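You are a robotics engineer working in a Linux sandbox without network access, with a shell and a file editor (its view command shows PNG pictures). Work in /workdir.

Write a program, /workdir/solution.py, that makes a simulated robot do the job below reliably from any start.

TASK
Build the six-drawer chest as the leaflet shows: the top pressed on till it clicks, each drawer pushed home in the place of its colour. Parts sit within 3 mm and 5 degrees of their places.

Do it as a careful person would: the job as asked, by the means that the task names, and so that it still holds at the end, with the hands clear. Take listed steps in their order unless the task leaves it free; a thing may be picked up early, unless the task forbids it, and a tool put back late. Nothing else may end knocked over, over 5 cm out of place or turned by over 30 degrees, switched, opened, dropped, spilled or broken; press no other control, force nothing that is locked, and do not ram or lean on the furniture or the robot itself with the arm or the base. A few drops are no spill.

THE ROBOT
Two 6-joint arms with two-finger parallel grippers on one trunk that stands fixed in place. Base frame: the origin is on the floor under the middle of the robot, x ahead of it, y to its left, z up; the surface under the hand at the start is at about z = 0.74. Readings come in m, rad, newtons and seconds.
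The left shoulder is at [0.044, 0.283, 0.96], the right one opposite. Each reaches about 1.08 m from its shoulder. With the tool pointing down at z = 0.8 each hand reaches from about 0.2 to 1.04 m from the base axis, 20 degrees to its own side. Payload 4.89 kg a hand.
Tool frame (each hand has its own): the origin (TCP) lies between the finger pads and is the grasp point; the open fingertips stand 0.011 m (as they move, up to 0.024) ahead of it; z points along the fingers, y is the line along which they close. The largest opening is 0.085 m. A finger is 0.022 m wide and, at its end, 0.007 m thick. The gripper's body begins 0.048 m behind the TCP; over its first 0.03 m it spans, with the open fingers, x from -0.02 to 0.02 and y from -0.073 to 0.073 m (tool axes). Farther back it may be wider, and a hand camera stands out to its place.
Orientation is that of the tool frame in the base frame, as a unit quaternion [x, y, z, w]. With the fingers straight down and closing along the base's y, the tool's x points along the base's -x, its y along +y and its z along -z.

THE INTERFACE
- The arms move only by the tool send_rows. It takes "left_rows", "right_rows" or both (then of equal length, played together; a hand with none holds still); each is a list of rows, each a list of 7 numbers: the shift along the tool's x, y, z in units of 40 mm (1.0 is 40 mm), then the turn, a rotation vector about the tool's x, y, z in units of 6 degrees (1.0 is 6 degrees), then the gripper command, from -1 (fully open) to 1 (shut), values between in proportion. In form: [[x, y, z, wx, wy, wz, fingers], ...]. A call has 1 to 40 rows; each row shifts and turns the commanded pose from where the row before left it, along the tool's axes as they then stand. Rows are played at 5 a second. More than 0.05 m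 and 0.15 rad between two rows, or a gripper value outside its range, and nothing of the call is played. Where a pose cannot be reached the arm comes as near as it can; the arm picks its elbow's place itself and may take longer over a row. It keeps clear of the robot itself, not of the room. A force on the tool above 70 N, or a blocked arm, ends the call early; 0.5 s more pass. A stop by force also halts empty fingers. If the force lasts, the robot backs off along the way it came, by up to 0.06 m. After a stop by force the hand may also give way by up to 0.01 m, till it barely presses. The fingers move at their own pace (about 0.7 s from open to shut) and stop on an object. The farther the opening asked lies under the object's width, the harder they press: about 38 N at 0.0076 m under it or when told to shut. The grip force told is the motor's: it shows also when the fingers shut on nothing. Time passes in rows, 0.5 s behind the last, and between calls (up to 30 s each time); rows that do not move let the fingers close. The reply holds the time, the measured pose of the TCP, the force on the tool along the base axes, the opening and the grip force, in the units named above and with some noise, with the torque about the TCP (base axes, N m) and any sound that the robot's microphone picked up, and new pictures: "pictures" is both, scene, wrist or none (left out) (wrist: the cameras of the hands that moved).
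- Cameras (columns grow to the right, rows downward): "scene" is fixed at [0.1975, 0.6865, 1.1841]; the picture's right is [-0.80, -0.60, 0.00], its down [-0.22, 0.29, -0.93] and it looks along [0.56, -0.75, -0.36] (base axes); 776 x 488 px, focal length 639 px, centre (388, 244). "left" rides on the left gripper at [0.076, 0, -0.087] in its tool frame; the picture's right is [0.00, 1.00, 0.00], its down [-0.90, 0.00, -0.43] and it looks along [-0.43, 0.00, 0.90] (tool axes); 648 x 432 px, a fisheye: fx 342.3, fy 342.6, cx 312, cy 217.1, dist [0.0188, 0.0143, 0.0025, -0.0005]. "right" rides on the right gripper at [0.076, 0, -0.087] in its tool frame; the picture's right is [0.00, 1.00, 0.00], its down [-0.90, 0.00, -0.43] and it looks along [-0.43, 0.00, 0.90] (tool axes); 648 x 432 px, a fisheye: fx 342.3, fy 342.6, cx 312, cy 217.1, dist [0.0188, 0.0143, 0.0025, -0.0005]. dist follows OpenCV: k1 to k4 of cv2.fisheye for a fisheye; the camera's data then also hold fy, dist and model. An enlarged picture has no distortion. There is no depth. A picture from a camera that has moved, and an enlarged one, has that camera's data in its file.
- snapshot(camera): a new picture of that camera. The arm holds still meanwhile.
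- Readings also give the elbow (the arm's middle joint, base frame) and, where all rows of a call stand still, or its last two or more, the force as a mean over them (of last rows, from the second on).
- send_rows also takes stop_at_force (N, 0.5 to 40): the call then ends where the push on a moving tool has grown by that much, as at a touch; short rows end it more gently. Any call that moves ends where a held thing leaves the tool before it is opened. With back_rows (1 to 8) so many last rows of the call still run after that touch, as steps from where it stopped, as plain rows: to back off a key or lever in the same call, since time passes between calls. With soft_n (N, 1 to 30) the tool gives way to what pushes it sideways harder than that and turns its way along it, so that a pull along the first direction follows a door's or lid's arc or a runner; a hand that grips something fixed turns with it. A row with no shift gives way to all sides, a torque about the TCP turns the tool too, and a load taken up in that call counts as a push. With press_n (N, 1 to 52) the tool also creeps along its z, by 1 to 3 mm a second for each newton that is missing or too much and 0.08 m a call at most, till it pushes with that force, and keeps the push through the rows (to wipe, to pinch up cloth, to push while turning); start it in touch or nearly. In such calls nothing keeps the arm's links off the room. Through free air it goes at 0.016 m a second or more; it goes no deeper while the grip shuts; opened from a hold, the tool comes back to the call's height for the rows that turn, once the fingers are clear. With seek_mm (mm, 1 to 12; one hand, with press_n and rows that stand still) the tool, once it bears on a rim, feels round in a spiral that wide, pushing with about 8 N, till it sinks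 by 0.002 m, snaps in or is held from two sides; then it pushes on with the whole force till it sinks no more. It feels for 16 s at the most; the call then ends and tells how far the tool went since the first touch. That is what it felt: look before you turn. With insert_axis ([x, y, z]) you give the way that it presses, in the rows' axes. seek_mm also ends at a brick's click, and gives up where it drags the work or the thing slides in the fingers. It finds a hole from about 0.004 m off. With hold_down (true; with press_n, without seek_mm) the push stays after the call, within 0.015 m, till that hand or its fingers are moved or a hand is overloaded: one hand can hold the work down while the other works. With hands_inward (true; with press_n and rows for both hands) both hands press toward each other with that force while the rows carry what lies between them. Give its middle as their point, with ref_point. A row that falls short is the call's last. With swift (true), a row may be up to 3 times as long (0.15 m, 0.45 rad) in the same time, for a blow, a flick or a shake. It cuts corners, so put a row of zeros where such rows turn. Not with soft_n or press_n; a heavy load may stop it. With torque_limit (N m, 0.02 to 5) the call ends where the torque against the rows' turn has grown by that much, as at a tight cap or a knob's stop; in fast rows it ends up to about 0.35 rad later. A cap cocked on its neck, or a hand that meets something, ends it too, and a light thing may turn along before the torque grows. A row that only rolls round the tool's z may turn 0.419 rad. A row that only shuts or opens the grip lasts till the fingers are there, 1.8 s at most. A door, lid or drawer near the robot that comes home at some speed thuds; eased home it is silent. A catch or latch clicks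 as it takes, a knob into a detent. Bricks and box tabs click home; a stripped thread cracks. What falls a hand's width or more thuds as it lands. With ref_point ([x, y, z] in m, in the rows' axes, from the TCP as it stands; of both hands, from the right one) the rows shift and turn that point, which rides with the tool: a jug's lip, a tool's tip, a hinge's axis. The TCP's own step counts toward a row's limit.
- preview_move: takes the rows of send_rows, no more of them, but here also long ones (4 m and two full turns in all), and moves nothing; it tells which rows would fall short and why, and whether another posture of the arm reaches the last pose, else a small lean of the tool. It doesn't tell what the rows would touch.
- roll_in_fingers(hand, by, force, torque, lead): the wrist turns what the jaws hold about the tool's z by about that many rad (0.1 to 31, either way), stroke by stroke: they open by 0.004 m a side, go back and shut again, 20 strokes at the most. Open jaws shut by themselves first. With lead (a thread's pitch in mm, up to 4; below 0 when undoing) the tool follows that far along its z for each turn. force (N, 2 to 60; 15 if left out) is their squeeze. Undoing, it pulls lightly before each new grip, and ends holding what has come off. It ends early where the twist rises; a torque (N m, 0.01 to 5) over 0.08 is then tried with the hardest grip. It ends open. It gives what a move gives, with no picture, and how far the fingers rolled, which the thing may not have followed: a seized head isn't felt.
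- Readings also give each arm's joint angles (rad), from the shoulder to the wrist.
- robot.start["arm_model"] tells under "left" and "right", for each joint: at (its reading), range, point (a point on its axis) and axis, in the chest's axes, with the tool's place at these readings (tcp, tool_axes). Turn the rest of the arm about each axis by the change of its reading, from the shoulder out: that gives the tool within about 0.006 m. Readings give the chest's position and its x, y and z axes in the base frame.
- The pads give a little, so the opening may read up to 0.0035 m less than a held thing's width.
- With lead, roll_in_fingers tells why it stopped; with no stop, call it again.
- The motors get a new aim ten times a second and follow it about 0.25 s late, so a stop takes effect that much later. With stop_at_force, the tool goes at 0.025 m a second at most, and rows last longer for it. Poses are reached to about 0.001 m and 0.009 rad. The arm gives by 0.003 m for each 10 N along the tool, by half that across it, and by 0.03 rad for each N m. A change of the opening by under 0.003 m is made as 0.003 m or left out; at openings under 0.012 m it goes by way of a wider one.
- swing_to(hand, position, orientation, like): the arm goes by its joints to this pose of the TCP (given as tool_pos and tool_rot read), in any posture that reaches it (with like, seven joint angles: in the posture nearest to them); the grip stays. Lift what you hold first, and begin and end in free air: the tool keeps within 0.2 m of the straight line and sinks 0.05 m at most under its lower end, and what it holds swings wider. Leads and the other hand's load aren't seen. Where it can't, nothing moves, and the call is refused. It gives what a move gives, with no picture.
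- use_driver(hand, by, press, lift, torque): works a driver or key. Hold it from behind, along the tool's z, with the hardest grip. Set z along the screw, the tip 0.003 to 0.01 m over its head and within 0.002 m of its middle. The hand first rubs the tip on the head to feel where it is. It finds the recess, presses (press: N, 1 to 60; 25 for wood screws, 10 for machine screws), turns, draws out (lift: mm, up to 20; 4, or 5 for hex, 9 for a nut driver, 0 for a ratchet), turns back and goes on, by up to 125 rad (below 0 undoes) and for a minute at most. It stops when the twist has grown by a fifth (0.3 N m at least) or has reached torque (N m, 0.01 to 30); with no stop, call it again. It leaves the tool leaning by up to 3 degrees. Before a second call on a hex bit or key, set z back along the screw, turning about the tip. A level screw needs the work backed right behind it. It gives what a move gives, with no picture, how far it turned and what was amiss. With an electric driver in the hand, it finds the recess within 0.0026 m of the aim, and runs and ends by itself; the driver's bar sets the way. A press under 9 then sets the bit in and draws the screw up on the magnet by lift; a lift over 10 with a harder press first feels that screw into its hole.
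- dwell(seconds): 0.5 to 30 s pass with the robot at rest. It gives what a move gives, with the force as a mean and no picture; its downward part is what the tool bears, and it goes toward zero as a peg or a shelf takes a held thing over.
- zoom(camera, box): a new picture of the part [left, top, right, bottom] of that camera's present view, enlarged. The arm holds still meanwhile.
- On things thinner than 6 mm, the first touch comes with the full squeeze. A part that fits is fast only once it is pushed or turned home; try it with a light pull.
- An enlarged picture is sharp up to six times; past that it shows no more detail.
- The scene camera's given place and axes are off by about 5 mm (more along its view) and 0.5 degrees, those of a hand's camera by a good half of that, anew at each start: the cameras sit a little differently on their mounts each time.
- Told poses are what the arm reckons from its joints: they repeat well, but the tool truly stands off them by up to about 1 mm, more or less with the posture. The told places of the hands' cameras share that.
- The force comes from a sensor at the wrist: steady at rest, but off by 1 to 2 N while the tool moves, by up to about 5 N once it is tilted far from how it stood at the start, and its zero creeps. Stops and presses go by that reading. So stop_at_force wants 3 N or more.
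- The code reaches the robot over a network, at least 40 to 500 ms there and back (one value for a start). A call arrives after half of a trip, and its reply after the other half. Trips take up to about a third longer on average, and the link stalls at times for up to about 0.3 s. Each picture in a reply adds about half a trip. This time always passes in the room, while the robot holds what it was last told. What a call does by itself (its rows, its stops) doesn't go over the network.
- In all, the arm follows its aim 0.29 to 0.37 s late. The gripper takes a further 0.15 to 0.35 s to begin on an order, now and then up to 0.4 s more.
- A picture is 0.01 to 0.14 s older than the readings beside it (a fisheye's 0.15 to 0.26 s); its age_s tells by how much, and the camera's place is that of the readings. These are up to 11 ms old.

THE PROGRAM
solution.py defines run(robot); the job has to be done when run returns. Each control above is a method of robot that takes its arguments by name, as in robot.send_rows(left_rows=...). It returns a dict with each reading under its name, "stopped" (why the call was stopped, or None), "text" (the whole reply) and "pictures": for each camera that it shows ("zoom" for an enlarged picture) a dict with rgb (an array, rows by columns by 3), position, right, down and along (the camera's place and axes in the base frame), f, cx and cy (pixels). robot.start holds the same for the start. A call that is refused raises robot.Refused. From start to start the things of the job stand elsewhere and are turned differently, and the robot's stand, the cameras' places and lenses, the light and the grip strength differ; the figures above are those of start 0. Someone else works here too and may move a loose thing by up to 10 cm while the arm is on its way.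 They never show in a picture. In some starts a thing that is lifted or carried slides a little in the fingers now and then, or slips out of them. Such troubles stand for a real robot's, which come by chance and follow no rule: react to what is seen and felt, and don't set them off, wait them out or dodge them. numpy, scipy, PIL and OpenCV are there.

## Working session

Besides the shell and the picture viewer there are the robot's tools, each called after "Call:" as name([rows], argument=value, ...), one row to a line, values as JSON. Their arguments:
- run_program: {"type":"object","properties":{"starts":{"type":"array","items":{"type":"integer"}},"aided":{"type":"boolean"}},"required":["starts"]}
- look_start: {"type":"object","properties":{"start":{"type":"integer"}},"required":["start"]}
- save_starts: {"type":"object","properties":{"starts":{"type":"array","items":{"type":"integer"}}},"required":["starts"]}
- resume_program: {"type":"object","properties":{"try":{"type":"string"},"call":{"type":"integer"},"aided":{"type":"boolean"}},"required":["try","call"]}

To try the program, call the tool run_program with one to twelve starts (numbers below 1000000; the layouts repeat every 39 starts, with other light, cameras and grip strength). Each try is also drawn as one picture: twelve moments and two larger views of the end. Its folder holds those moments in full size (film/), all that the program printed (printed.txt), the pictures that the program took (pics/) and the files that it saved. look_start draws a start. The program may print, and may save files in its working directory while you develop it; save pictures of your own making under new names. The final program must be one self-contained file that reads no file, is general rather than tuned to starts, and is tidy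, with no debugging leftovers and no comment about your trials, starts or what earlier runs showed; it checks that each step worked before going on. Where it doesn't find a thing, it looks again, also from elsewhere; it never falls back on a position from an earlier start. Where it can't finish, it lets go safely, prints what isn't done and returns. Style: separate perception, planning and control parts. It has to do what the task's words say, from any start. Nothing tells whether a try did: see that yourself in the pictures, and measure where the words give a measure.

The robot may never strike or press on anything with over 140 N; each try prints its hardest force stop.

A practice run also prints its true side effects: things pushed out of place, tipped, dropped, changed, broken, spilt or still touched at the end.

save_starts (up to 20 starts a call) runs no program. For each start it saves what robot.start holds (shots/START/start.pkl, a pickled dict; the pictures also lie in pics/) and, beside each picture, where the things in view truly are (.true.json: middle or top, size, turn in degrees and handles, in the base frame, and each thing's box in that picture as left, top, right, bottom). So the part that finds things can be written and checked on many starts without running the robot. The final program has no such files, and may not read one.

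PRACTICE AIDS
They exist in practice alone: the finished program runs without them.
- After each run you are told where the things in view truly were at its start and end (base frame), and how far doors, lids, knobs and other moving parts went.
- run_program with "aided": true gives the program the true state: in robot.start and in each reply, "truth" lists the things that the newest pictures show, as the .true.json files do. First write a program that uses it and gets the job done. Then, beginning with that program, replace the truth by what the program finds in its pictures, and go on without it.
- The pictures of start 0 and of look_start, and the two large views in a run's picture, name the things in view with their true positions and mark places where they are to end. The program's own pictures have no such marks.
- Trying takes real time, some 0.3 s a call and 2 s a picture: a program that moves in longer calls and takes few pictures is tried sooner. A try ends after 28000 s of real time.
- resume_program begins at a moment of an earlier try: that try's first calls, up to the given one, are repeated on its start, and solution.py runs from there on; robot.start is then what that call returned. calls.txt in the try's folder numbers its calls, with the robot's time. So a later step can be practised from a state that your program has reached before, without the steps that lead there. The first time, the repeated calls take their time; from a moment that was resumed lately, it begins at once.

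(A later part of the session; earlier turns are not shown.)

Call:
run_program(starts=[29,30,31,32,33,34,35,36,37,38])

```text
start 29: the program ran to its end; ended at 1105 s after 542 calls; force stops 0; side effects: none; picture: runs/047_start29/film.png
truly, at the start (base frame, m): ribbed upright middle [0.85, 0.09, 0.811], turned -90.0 degrees; ribbed upright middle [0.85, 0.152, 0.811], turned -90.0 degrees; ribbed upright middle [0.85, 0.214, 0.811], turned -90.0 degrees; back sheet middle [0.83, 0.291, 0.811], turned 0.0 degrees; chest shelf middle [0.672, 0.052, 0.763], turned -90.0 degrees; chest shelf middle [0.672, 0.138, 0.763], turned -90.0 degrees; chest shelf middle [0.672, 0.224, 0.763], turned -90.0 degrees; chest shelf middle [0.672, 0.31, 0.763], turned -90.0 degrees; small yellow drawer middle [0.849, -0.312, 0.77], turned -90.0 degrees; small blue drawer middle [0.679, -0.22, 0.77], turned -90.0 degrees; small blue drawer middle [0.849, -0.444, 0.77], turned 165.0 degrees; small red drawer middle [0.849, -0.22, 0.77], turned -90.0 degrees; small red drawer middle [0.64, -0.475, 0.77], turned -7.0 degrees; small yellow drawer middle [0.679, -0.312, 0.77], turned -90.0 degrees; chest top middle [0.65, -0.099, 0.77], turned -10.0 degrees; chest kit board middle [0.755, -0.07, 0.758], turned -90.0 degrees
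truly, at the end (base frame, m): ribbed upright middle [0.816, -0.136, 0.821], turned -90.0 degrees; ribbed upright middle [0.816, -0.07, 0.821], turned -90.0 degrees; ribbed upright middle [0.816, -0.005, 0.821], turned -90.0 degrees; back sheet middle [0.873, -0.07, 0.821], turned -90.0 degrees; chest shelf middle [0.814, -0.038, 0.799], turned -90.0 degrees; chest shelf middle [0.814, -0.103, 0.799], turned -90.0 degrees; chest shelf middle [0.814, -0.037, 0.84], turned -90.0 degrees; chest shelf middle [0.814, -0.103, 0.84], turned -90.0 degrees; small yellow drawer middle [0.803, -0.038, 0.78], turned -90.0 degrees; small blue drawer middle [0.802, -0.104, 0.78], turned -90.0 degrees; small blue drawer middle [0.803, -0.037, 0.821], turned -90.0 degrees; small red drawer middle [0.803, -0.037, 0.862], turned -90.0 degrees; small red drawer middle [0.803, -0.103, 0.821], turned -90.0 degrees; small yellow drawer middle [0.803, -0.104, 0.862], turned -90.0 degrees; chest top middle [0.817, -0.07, 0.9], turned -90.0 degrees
the top right drawer: the yellow drawer slipped out of the right hand
The chest is built.

start 30: the program ran to its end; ended at 1200 s after 523 calls; force stops 0; side effects: none; picture: runs/047_start30/film.png
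truly, at the start (base frame, m): ribbed upright middle [0.9, 0.04, 0.811], turned -90.0 degrees; ribbed upright middle [0.9, 0.102, 0.811], turned -90.0 degrees; ribbed upright middle [0.9, 0.164, 0.811], turned -90.0 degrees; back sheet middle [0.88, 0.241, 0.811], turned 0.0 degrees; chest shelf middle [0.722, 0.002, 0.763], turned -90.0 degrees; chest shelf middle [0.722, 0.088, 0.763], turned -90.0 degrees; chest shelf middle [0.722, 0.174, 0.763], turned -90.0 degrees; chest shelf middle [0.722, 0.26, 0.763], turned -90.0 degrees; small yellow drawer middle [0.899, -0.362, 0.77], turned -90.0 degrees; small blue drawer middle [0.732, -0.265, 0.77], turned 91.0 degrees; small blue drawer middle [0.888, -0.492, 0.77], turned -139.0 degrees; small red drawer middle [0.899, -0.27, 0.77], turned -90.0 degrees; small red drawer middle [0.743, -0.547, 0.77], turned -1.0 degrees; small yellow drawer middle [0.729, -0.362, 0.77], turned -90.0 degrees; chest top middle [0.711, -0.12, 0.77], turned -90.0 degrees; chest kit board middle [0.805, -0.12, 0.758], turned -90.0 degrees
truly, at the end (base frame, m): ribbed upright middle [0.866, -0.185, 0.821], turned -90.0 degrees; ribbed upright middle [0.866, -0.12, 0.821], turned -90.0 degrees; ribbed upright middle [0.866, -0.054, 0.821], turned -90.0 degrees; back sheet middle [0.922, -0.12, 0.821], turned -90.0 degrees; chest shelf middle [0.864, -0.087, 0.799], turned -90.0 degrees; chest shelf middle [0.864, -0.153, 0.799], turned -91.0 degrees; chest shelf middle [0.864, -0.088, 0.84], turned -90.0 degrees; chest shelf middle [0.864, -0.153, 0.84], turned -90.0 degrees; small yellow drawer middle [0.853, -0.087, 0.78], turned -90.0 degrees; small blue drawer middle [0.853, -0.087, 0.821], turned -90.0 degrees; small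 blue drawer middle [0.852, -0.153, 0.78], turned -90.0 degrees; small red drawer middle [0.853, -0.087, 0.862], turned -90.0 degrees; small red drawer middle [0.852, -0.153, 0.821], turned -90.0 degrees; small yellow drawer middle [0.852, -0.153, 0.862], turned -90.0 degrees; chest top middle [0.867, -0.12, 0.901], turned -90.0 degrees
The chest is built.

start 31: the program ran to its end; ended at 1080 s after 524 calls; force stops 0; side effects: none; picture: runs/047_start31/film.png
truly, at the start (base frame, m): ribbed upright middle [0.85, 0.09, 0.811], turned -90.0 degrees; ribbed upright middle [0.85, 0.152, 0.811], turned -90.0 degrees; ribbed upright middle [0.85, 0.214, 0.811], turned -90.0 degrees; back sheet middle [0.83, 0.291, 0.811], turned 0.0 degrees; chest shelf middle [0.672, 0.052, 0.763], turned -90.0 degrees; chest shelf middle [0.672, 0.138, 0.763], turned -90.0 degrees; chest shelf middle [0.672, 0.224, 0.763], turned -90.0 degrees; chest shelf middle [0.672, 0.31, 0.763], turned -90.0 degrees; small yellow drawer middle [0.849, -0.312, 0.77], turned -90.0 degrees; small blue drawer middle [0.679, -0.22, 0.77], turned -90.0 degrees; small blue drawer middle [0.868, -0.451, 0.77], turned 166.0 degrees; small red drawer middle [0.849, -0.22, 0.77], turned -90.0 degrees; small red drawer middle [0.74, -0.476, 0.77], turned -57.0 degrees; small yellow drawer middle [0.679, -0.312, 0.77], turned -90.0 degrees; chest top middle [0.661, -0.07, 0.77], turned -90.0 degrees; chest frame middle [0.816, -0.07, 0.821], turned -90.0 degrees
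truly, at the end (base frame, m): ribbed upright middle [0.816, -0.136, 0.821], turned -90.0 degrees; ribbed upright middle [0.816, -0.07, 0.821], turned -90.0 degrees; ribbed upright middle [0.816, -0.005, 0.821], turned -90.0 degrees; back sheet middle [0.872, -0.07, 0.821], turned -90.0 degrees; chest shelf middle [0.813, -0.038, 0.799], turned -90.0 degrees; chest shelf middle [0.814, -0.103, 0.799], turned -90.0 degrees; chest shelf middle [0.814, -0.037, 0.84], turned -90.0 degrees; chest shelf middle [0.814, -0.104, 0.84], turned -90.0 degrees; small yellow drawer middle [0.802, -0.038, 0.78], turned -90.0 degrees; small blue drawer middle [0.802, -0.104, 0.78], turned -90.0 degrees; small blue drawer middle [0.802, -0.037, 0.821], turned -90.0 degrees; small red drawer middle [0.802, -0.037, 0.862], turned -90.0 degrees; small red drawer middle [0.802, -0.103, 0.821], turned -90.0 degrees; small yellow drawer middle [0.802, -0.104, 0.862], turned -90.0 degrees; chest top middle [0.817, -0.07, 0.9], turned -90.0 degrees
The chest is built.

start 32: the program ran to its end; ended at 985 s after 500 calls; force stops 0; side effects: none; picture: runs/047_start32/film.png
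truly, at the start (base frame, m): ribbed upright middle [0.85, 0.09, 0.811], turned -90.0 degrees; ribbed upright middle [0.85, 0.152, 0.811], turned -90.0 degrees; ribbed upright middle [0.85, 0.214, 0.811], turned -90.0 degrees; back sheet middle [0.83, 0.291, 0.811], turned 0.0 degrees; chest shelf middle [0.672, 0.052, 0.763], turned -90.0 degrees; chest shelf middle [0.672, 0.138, 0.763], turned -90.0 degrees; chest shelf middle [0.672, 0.224, 0.763], turned -90.0 degrees; chest shelf middle [0.672, 0.31, 0.763], turned -90.0 degrees; small yellow drawer middle [0.849, -0.312, 0.77], turned -90.0 degrees; small blue drawer middle [0.679, -0.22, 0.77], turned -90.0 degrees; small blue drawer middle [0.815, -0.493, 0.77], turned -37.0 degrees; small red drawer middle [0.849, -0.22, 0.77], turned -90.0 degrees; small red drawer middle [0.659, -0.474, 0.77], turned -111.0 degrees; small yellow drawer middle [0.679, -0.312, 0.77], turned -90.0 degrees; chest top middle [0.661, -0.07, 0.77], turned -90.0 degrees; chest kit board middle [0.755, -0.07, 0.758], turned -90.0 degrees
truly, at the end (base frame, m): ribbed upright middle [0.816, -0.136, 0.821], turned -90.0 degrees; ribbed upright middle [0.816, -0.071, 0.821], turned -90.0 degrees; ribbed upright middle [0.816, -0.005, 0.821], turned -90.0 degrees; back sheet middle [0.872, -0.07, 0.821], turned -90.0 degrees; chest shelf middle [0.813, -0.038, 0.799], turned -90.0 degrees; chest shelf middle [0.813, -0.103, 0.799], turned -90.0 degrees; chest shelf middle [0.813, -0.037, 0.84], turned -90.0 degrees; chest shelf middle [0.814, -0.103, 0.84], turned -90.0 degrees; small yellow drawer middle [0.802, -0.038, 0.78], turned -90.0 degrees; small blue drawer middle [0.802, -0.103, 0.78], turned -90.0 degrees; small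 blue drawer middle [0.802, -0.038, 0.821], turned -91.0 degrees; small red drawer middle [0.802, -0.037, 0.862], turned -90.0 degrees; small red drawer middle [0.802, -0.103, 0.821], turned -90.0 degrees; small yellow drawer middle [0.802, -0.103, 0.862], turned -90.0 degrees; chest top middle [0.817, -0.07, 0.901], turned -90.0 degrees
The chest is built.

start 33: the program ran to its end; ended at 1066 s after 516 calls; force stops 0; side effects: none; picture: runs/047_start33/film.png
truly, at the start (base frame, m): ribbed upright middle [0.85, 0.04, 0.811], turned -90.0 degrees; ribbed upright middle [0.85, 0.102, 0.811], turned -90.0 degrees; ribbed upright middle [0.85, 0.164, 0.811], turned -90.0 degrees; back sheet middle [0.83, 0.241, 0.811], turned 0.0 degrees; chest shelf middle [0.672, 0.002, 0.763], turned -90.0 degrees; chest shelf middle [0.672, 0.088, 0.763], turned -90.0 degrees; chest shelf middle [0.672, 0.174, 0.763], turned -90.0 degrees; chest shelf middle [0.672, 0.26, 0.763], turned -90.0 degrees; small yellow drawer middle [0.849, -0.362, 0.77], turned -90.0 degrees; small blue drawer middle [0.679, -0.27, 0.77], turned -90.0 degrees; small blue drawer middle [0.833, -0.503, 0.77], turned -96.0 degrees; small red drawer middle [0.849, -0.27, 0.77], turned -90.0 degrees; small red drawer middle [0.681, -0.51, 0.77], turned -55.0 degrees; small yellow drawer middle [0.679, -0.362, 0.77], turned -90.0 degrees; chest top middle [0.661, -0.12, 0.77], turned -90.0 degrees; chest kit board middle [0.755, -0.12, 0.758], turned -90.0 degrees
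truly, at the end (base frame, m): ribbed upright middle [0.816, -0.185, 0.821], turned -90.0 degrees; ribbed upright middle [0.816, -0.12, 0.821], turned -90.0 degrees; ribbed upright middle [0.816, -0.054, 0.821], turned -90.0 degrees; back sheet middle [0.872, -0.12, 0.821], turned -90.0 degrees; chest shelf middle [0.814, -0.087, 0.799], turned -90.0 degrees; chest shelf middle [0.813, -0.153, 0.799], turned -90.0 degrees; chest shelf middle [0.813, -0.087, 0.84], turned -90.0 degrees; chest shelf middle [0.814, -0.153, 0.84], turned -90.0 degrees; small yellow drawer middle [0.802, -0.088, 0.78], turned -90.0 degrees; small blue drawer middle [0.802, -0.153, 0.78], turned -90.0 degrees; small blue drawer middle [0.802, -0.087, 0.821], turned -90.0 degrees; small red drawer middle [0.802, -0.087, 0.862], turned -90.0 degrees; small red drawer middle [0.803, -0.153, 0.821], turned -90.0 degrees; small yellow drawer middle [0.802, -0.153, 0.862], turned -90.0 degrees; chest top middle [0.817, -0.12, 0.9], turned -90.0 degrees
The chest is built.

start 34: the program ran to its end; ended at 1299 s after 581 calls; force stops 0; side effects: none; picture: runs/047_start34/film.png
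truly, at the start (base frame, m): ribbed upright middle [0.9, 0.04, 0.811], turned -90.0 degrees; ribbed upright middle [0.9, 0.102, 0.811], turned -90.0 degrees; ribbed upright middle [0.9, 0.164, 0.811], turned -90.0 degrees; back sheet middle [0.88, 0.241, 0.811], turned 0.0 degrees; chest shelf middle [0.722, 0.002, 0.763], turned -90.0 degrees; chest shelf middle [0.722, 0.088, 0.763], turned -90.0 degrees; chest shelf middle [0.722, 0.174, 0.763], turned -90.0 degrees; chest shelf middle [0.722, 0.26, 0.763], turned -90.0 degrees; small yellow drawer middle [0.899, -0.362, 0.77], turned -90.0 degrees; small blue drawer middle [0.729, -0.27, 0.77], turned -90.0 degrees; small blue drawer middle [0.905, -0.503, 0.77], turned 67.0 degrees; small red drawer middle [0.899, -0.27, 0.77], turned -90.0 degrees; small red drawer middle [0.689, -0.506, 0.77], turned -106.0 degrees; small yellow drawer middle [0.729, -0.362, 0.77], turned -90.0 degrees; chest top middle [0.711, -0.12, 0.77], turned -90.0 degrees
truly, at the end (base frame, m): ribbed upright middle [0.866, -0.186, 0.821], turned -90.0 degrees; ribbed upright middle [0.866, -0.12, 0.821], turned -90.0 degrees; ribbed upright middle [0.865, -0.055, 0.821], turned -90.0 degrees; back sheet middle [0.922, -0.12, 0.821], turned -90.0 degrees; chest shelf middle [0.863, -0.088, 0.799], turned -90.0 degrees; chest shelf middle [0.862, -0.154, 0.799], turned -90.0 degrees; chest shelf middle [0.862, -0.087, 0.84], turned -90.0 degrees; chest shelf middle [0.863, -0.153, 0.84], turned -90.0 degrees; small yellow drawer middle [0.851, -0.087, 0.78], turned -90.0 degrees; small blue drawer middle [0.852, -0.153, 0.78], turned -90.0 degrees; small blue drawer middle [0.851, -0.088, 0.821], turned -90.0 degrees; small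 red drawer middle [0.851, -0.087, 0.862], turned -90.0 degrees; small red drawer middle [0.852, -0.154, 0.821], turned -90.0 degrees; small yellow drawer middle [0.851, -0.153, 0.862], turned -90.0 degrees; chest top middle [0.867, -0.12, 0.9], turned -90.0 degrees
the middle right drawer: the red drawer is no longer where it was
the middle left drawer: the blue drawer does not go home
The chest is built.

start 35: the program ran to its end; ended at 1028 s after 497 calls; force stops 0; side effects: none; picture: runs/047_start35/film.png
truly, at the start (base frame, m): ribbed upright middle [0.85, -0.01, 0.811], turned -90.0 degrees; ribbed upright middle [0.85, 0.052, 0.811], turned -90.0 degrees; ribbed upright middle [0.85, 0.114, 0.811], turned -90.0 degrees; back sheet middle [0.83, 0.191, 0.811], turned 0.0 degrees; chest shelf middle [0.672, -0.048, 0.763], turned -90.0 degrees; chest shelf middle [0.672, 0.038, 0.763], turned -90.0 degrees; chest shelf middle [0.672, 0.124, 0.763], turned -90.0 degrees; chest shelf middle [0.672, 0.21, 0.763], turned -90.0 degrees; small yellow drawer middle [0.862, -0.403, 0.77], turned -87.0 degrees; small blue drawer middle [0.68, -0.32, 0.77], turned -90.0 degrees; small blue drawer middle [0.857, -0.552, 0.77], turned 25.0 degrees; small red drawer middle [0.85, -0.32, 0.77], turned -90.0 degrees; small red drawer middle [0.697, -0.528, 0.77], turned -135.0 degrees; small yellow drawer middle [0.68, -0.412, 0.77], turned -90.0 degrees; chest top middle [0.644, -0.201, 0.77], turned -173.0 degrees; chest frame middle [0.817, -0.17, 0.821], turned -90.0 degrees
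truly, at the end (base frame, m): ribbed upright middle [0.815, -0.236, 0.821], turned -90.0 degrees; ribbed upright middle [0.816, -0.17, 0.821], turned -90.0 degrees; ribbed upright middle [0.816, -0.104, 0.821], turned -90.0 degrees; back sheet middle [0.872, -0.17, 0.821], turned -90.0 degrees; chest shelf middle [0.813, -0.137, 0.799], turned -90.0 degrees; chest shelf middle [0.813, -0.203, 0.799], turned -90.0 degrees; chest shelf middle [0.814, -0.138, 0.84], turned -90.0 degrees; chest shelf middle [0.814, -0.204, 0.84], turned -90.0 degrees; small yellow drawer middle [0.802, -0.137, 0.78], turned -90.0 degrees; small blue drawer middle [0.802, -0.203, 0.78], turned -90.0 degrees; small blue drawer middle [0.802, -0.137, 0.821], turned -90.0 degrees; small red drawer middle [0.802, -0.137, 0.862], turned -90.0 degrees; small red drawer middle [0.802, -0.203, 0.821], turned -90.0 degrees; small yellow drawer middle [0.801, -0.203, 0.862], turned -90.0 degrees; chest top middle [0.817, -0.17, 0.9], turned -90.0 degrees
The chest is built.

start 36: the program ran to its end; ended at 1289 s after 553 calls; force stops 0; side effects: none; picture: runs/047_start36/film.png
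truly, at the start (base frame, m): ribbed upright middle [0.9, 0.14, 0.811], turned -90.0 degrees; ribbed upright middle [0.9, 0.202, 0.811], turned -90.0 degrees; ribbed upright middle [0.9, 0.264, 0.811], turned -90.0 degrees; back sheet middle [0.88, 0.341, 0.811], turned 0.0 degrees; chest shelf middle [0.722, 0.102, 0.763], turned -90.0 degrees; chest shelf middle [0.722, 0.188, 0.763], turned -90.0 degrees; chest shelf middle [0.722, 0.274, 0.763], turned -90.0 degrees; chest shelf middle [0.722, 0.36, 0.763], turned -90.0 degrees; small yellow drawer middle [0.894, -0.269, 0.77], turned 114.0 degrees; small blue drawer middle [0.682, -0.173, 0.77], turned -92.0 degrees; small blue drawer middle [0.921, -0.447, 0.771], turned -164.0 degrees; small red drawer middle [0.899, -0.17, 0.77], turned -90.0 degrees; small red drawer middle [0.785, -0.446, 0.77], turned 43.0 degrees; small yellow drawer middle [0.729, -0.262, 0.77], turned -90.0 degrees; chest top middle [0.711, -0.02, 0.77], turned -90.0 degrees
truly, at the end (base frame, m): ribbed upright middle [0.866, -0.086, 0.821], turned -90.0 degrees; ribbed upright middle [0.866, -0.02, 0.821], turned -90.0 degrees; ribbed upright middle [0.866, 0.045, 0.821], turned -90.0 degrees; back sheet middle [0.923, -0.02, 0.821], turned -90.0 degrees; chest shelf middle [0.864, 0.013, 0.799], turned -90.0 degrees; chest shelf middle [0.864, -0.053, 0.799], turned -90.0 degrees; chest shelf middle [0.864, 0.013, 0.84], turned -90.0 degrees; chest shelf middle [0.864, -0.054, 0.84], turned -90.0 degrees; small yellow drawer middle [0.853, -0.053, 0.862], turned -90.0 degrees; small blue drawer middle [0.853, 0.012, 0.821], turned -90.0 degrees; small blue drawer middle [0.853, -0.053, 0.78], turned -90.0 degrees; small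 red drawer middle [0.853, 0.013, 0.862], turned -90.0 degrees; small red drawer middle [0.852, -0.053, 0.821], turned -90.0 degrees; small yellow drawer middle [0.852, 0.013, 0.78], turned -90.0 degrees; chest top middle [0.867, -0.02, 0.9], turned -90.0 degrees
The chest is built.

start 37: the program ran to its end; ended at 1258 s after 581 calls; force stops 0; side effects: none; picture: runs/047_start37/film.png
truly, at the start (base frame, m): ribbed upright middle [0.85, 0.04, 0.811], turned -90.0 degrees; ribbed upright middle [0.85, 0.102, 0.811], turned -90.0 degrees; ribbed upright middle [0.85, 0.164, 0.811], turned -90.0 degrees; back sheet middle [0.83, 0.241, 0.811], turned 0.0 degrees; chest shelf middle [0.672, 0.002, 0.763], turned -90.0 degrees; chest shelf middle [0.672, 0.088, 0.763], turned -90.0 degrees; chest shelf middle [0.672, 0.174, 0.763], turned -90.0 degrees; chest shelf middle [0.672, 0.26, 0.763], turned -90.0 degrees; small yellow drawer middle [0.849, -0.362, 0.77], turned -90.0 degrees; small blue drawer middle [0.679, -0.27, 0.77], turned -90.0 degrees; small blue drawer middle [0.851, -0.531, 0.77], turned -14.0 degrees; small red drawer middle [0.849, -0.27, 0.77], turned -90.0 degrees; small red drawer middle [0.662, -0.453, 0.77], turned 103.0 degrees; small yellow drawer middle [0.679, -0.362, 0.77], turned -90.0 degrees; chest top middle [0.661, -0.12, 0.77], turned -90.0 degrees; chest frame middle [0.816, -0.12, 0.821], turned -90.0 degrees
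truly, at the end (base frame, m): ribbed upright middle [0.816, -0.186, 0.821], turned -90.0 degrees; ribbed upright middle [0.816, -0.12, 0.821], turned -90.0 degrees; ribbed upright middle [0.815, -0.055, 0.821], turned -90.0 degrees; back sheet middle [0.872, -0.12, 0.821], turned -90.0 degrees; chest shelf middle [0.814, -0.087, 0.799], turned -90.0 degrees; chest shelf middle [0.814, -0.153, 0.799], turned -90.0 degrees; chest shelf middle [0.814, -0.088, 0.84], turned -90.0 degrees; chest shelf middle [0.814, -0.153, 0.84], turned -90.0 degrees; small yellow drawer middle [0.802, -0.087, 0.78], turned -90.0 degrees; small blue drawer middle [0.802, -0.152, 0.78], turned -90.0 degrees; small blue drawer middle [0.802, -0.087, 0.821], turned -90.0 degrees; small red drawer middle [0.802, -0.087, 0.862], turned -90.0 degrees; small red drawer middle [0.802, -0.154, 0.821], turned -90.0 degrees; small yellow drawer middle [0.802, -0.153, 0.862], turned -90.0 degrees; chest top middle [0.817, -0.12, 0.901], turned -90.0 degrees
the lower right shelf: the shelf slipped out of the left hand
the middle left drawer: the blue drawer slipped out of the right hand
the top right drawer: the yellow drawer slipped out of the right hand
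The chest is built.

start 38: the program ran to its end; ended at 1153 s after 518 calls; force stops 0; side effects: none; picture: runs/047_start38/film.png
truly, at the start (base frame, m): ribbed upright middle [0.9, 0.14, 0.811], turned -90.0 degrees; ribbed upright middle [0.9, 0.202, 0.811], turned -90.0 degrees; ribbed upright middle [0.9, 0.264, 0.811], turned -90.0 degrees; back sheet middle [0.88, 0.341, 0.811], turned 0.0 degrees; chest shelf middle [0.722, 0.102, 0.763], turned -90.0 degrees; chest shelf middle [0.722, 0.188, 0.763], turned -90.0 degrees; chest shelf middle [0.722, 0.274, 0.763], turned -90.0 degrees; chest shelf middle [0.722, 0.36, 0.763], turned -90.0 degrees; small yellow drawer middle [0.899, -0.262, 0.77], turned -90.0 degrees; small blue drawer middle [0.675, -0.172, 0.77], turned -105.0 degrees; small blue drawer middle [0.921, -0.374, 0.77], turned -135.0 degrees; small red drawer middle [0.899, -0.17, 0.77], turned -90.0 degrees; small red drawer middle [0.751, -0.441, 0.77], turned -27.0 degrees; small yellow drawer middle [0.747, -0.299, 0.77], turned -107.0 degrees; chest top middle [0.711, -0.02, 0.77], turned -90.0 degrees; chest kit board middle [0.805, -0.02, 0.758], turned -90.0 degrees
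truly, at the end (base frame, m): ribbed upright middle [0.866, -0.086, 0.821], turned -90.0 degrees; ribbed upright middle [0.865, -0.02, 0.821], turned -90.0 degrees; ribbed upright middle [0.865, 0.046, 0.821], turned -90.0 degrees; back sheet middle [0.922, -0.02, 0.821], turned -90.0 degrees; chest shelf middle [0.864, 0.013, 0.799], turned -90.0 degrees; chest shelf middle [0.864, -0.053, 0.799], turned -90.0 degrees; chest shelf middle [0.864, 0.013, 0.84], turned -89.0 degrees; chest shelf middle [0.864, -0.053, 0.84], turned -89.0 degrees; small yellow drawer middle [0.852, 0.013, 0.78], turned -89.0 degrees; small blue drawer middle [0.852, -0.054, 0.78], turned -90.0 degrees; small blue drawer middle [0.852, 0.013, 0.821], turned -90.0 degrees; small red drawer middle [0.852, 0.014, 0.862], turned -90.0 degrees; small red drawer middle [0.852, -0.053, 0.821], turned -90.0 degrees; small yellow drawer middle [0.852, -0.053, 0.862], turned -90.0 degrees; chest top middle [0.867, -0.02, 0.901], turned -90.0 degrees
The chest is built.
```

```bash
cd /workdir && cmp solution.py dev/solution_v22.py && echo same && wc -l solution.py && ls runs | tail -12 && ls runs/047_start34 && cat runs/047_start34/printed.txt | tail -40
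```

```text
same
2498 solution.py
046_start780009
046_start780028
047_start29
047_start30
047_start31
047_start32
047_start33
047_start34
047_start35
047_start36
047_start37
047_start38
calls.txt
film
film.png
pics
printed.txt
solution.py
the middle right drawer: the red drawer is no longer where it was
the middle left drawer: the blue drawer does not go home
The chest is built.
```

View /workdir/runs/047_start34/film.png

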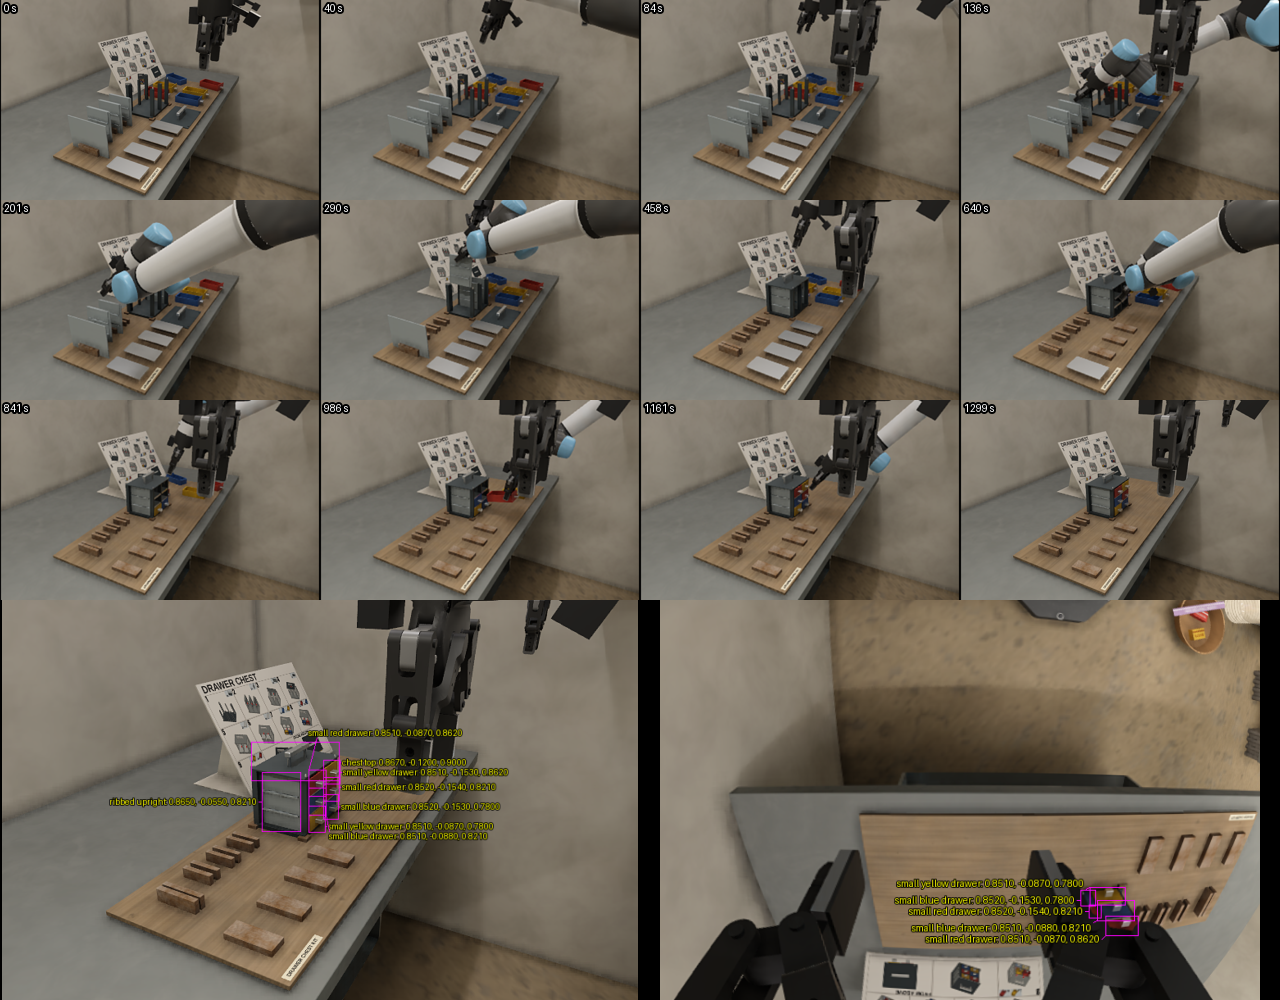

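```bash
cd /workdir && for d in runs/047_start*; do echo "== $d"; cat $d/printed.txt; cmp $d/solution.py solution.py; done; grep -n "open(\|truth\|DBG\|imwrite\|pickle" solution.py | head
```

```text
== runs/047_start29
the top right drawer: the yellow drawer slipped out of the right hand
The chest is built.
== runs/047_start30
The chest is built.
== runs/047_start31
The chest is built.
== runs/047_start32
The chest is built.
== runs/047_start33
The chest is built.
== runs/047_start34
the middle right drawer: the red drawer is no longer where it was
the middle left drawer: the blue drawer does not go home
The chest is built.
== runs/047_start35
The chest is built.
== runs/047_start36
The chest is built.
== runs/047_start37
the lower right shelf: the shelf slipped out of the left hand
the middle left drawer: the blue drawer slipped out of the right hand
the top right drawer: the yellow drawer slipped out of the right hand
The chest is built.
== runs/047_start38
The chest is built.
```

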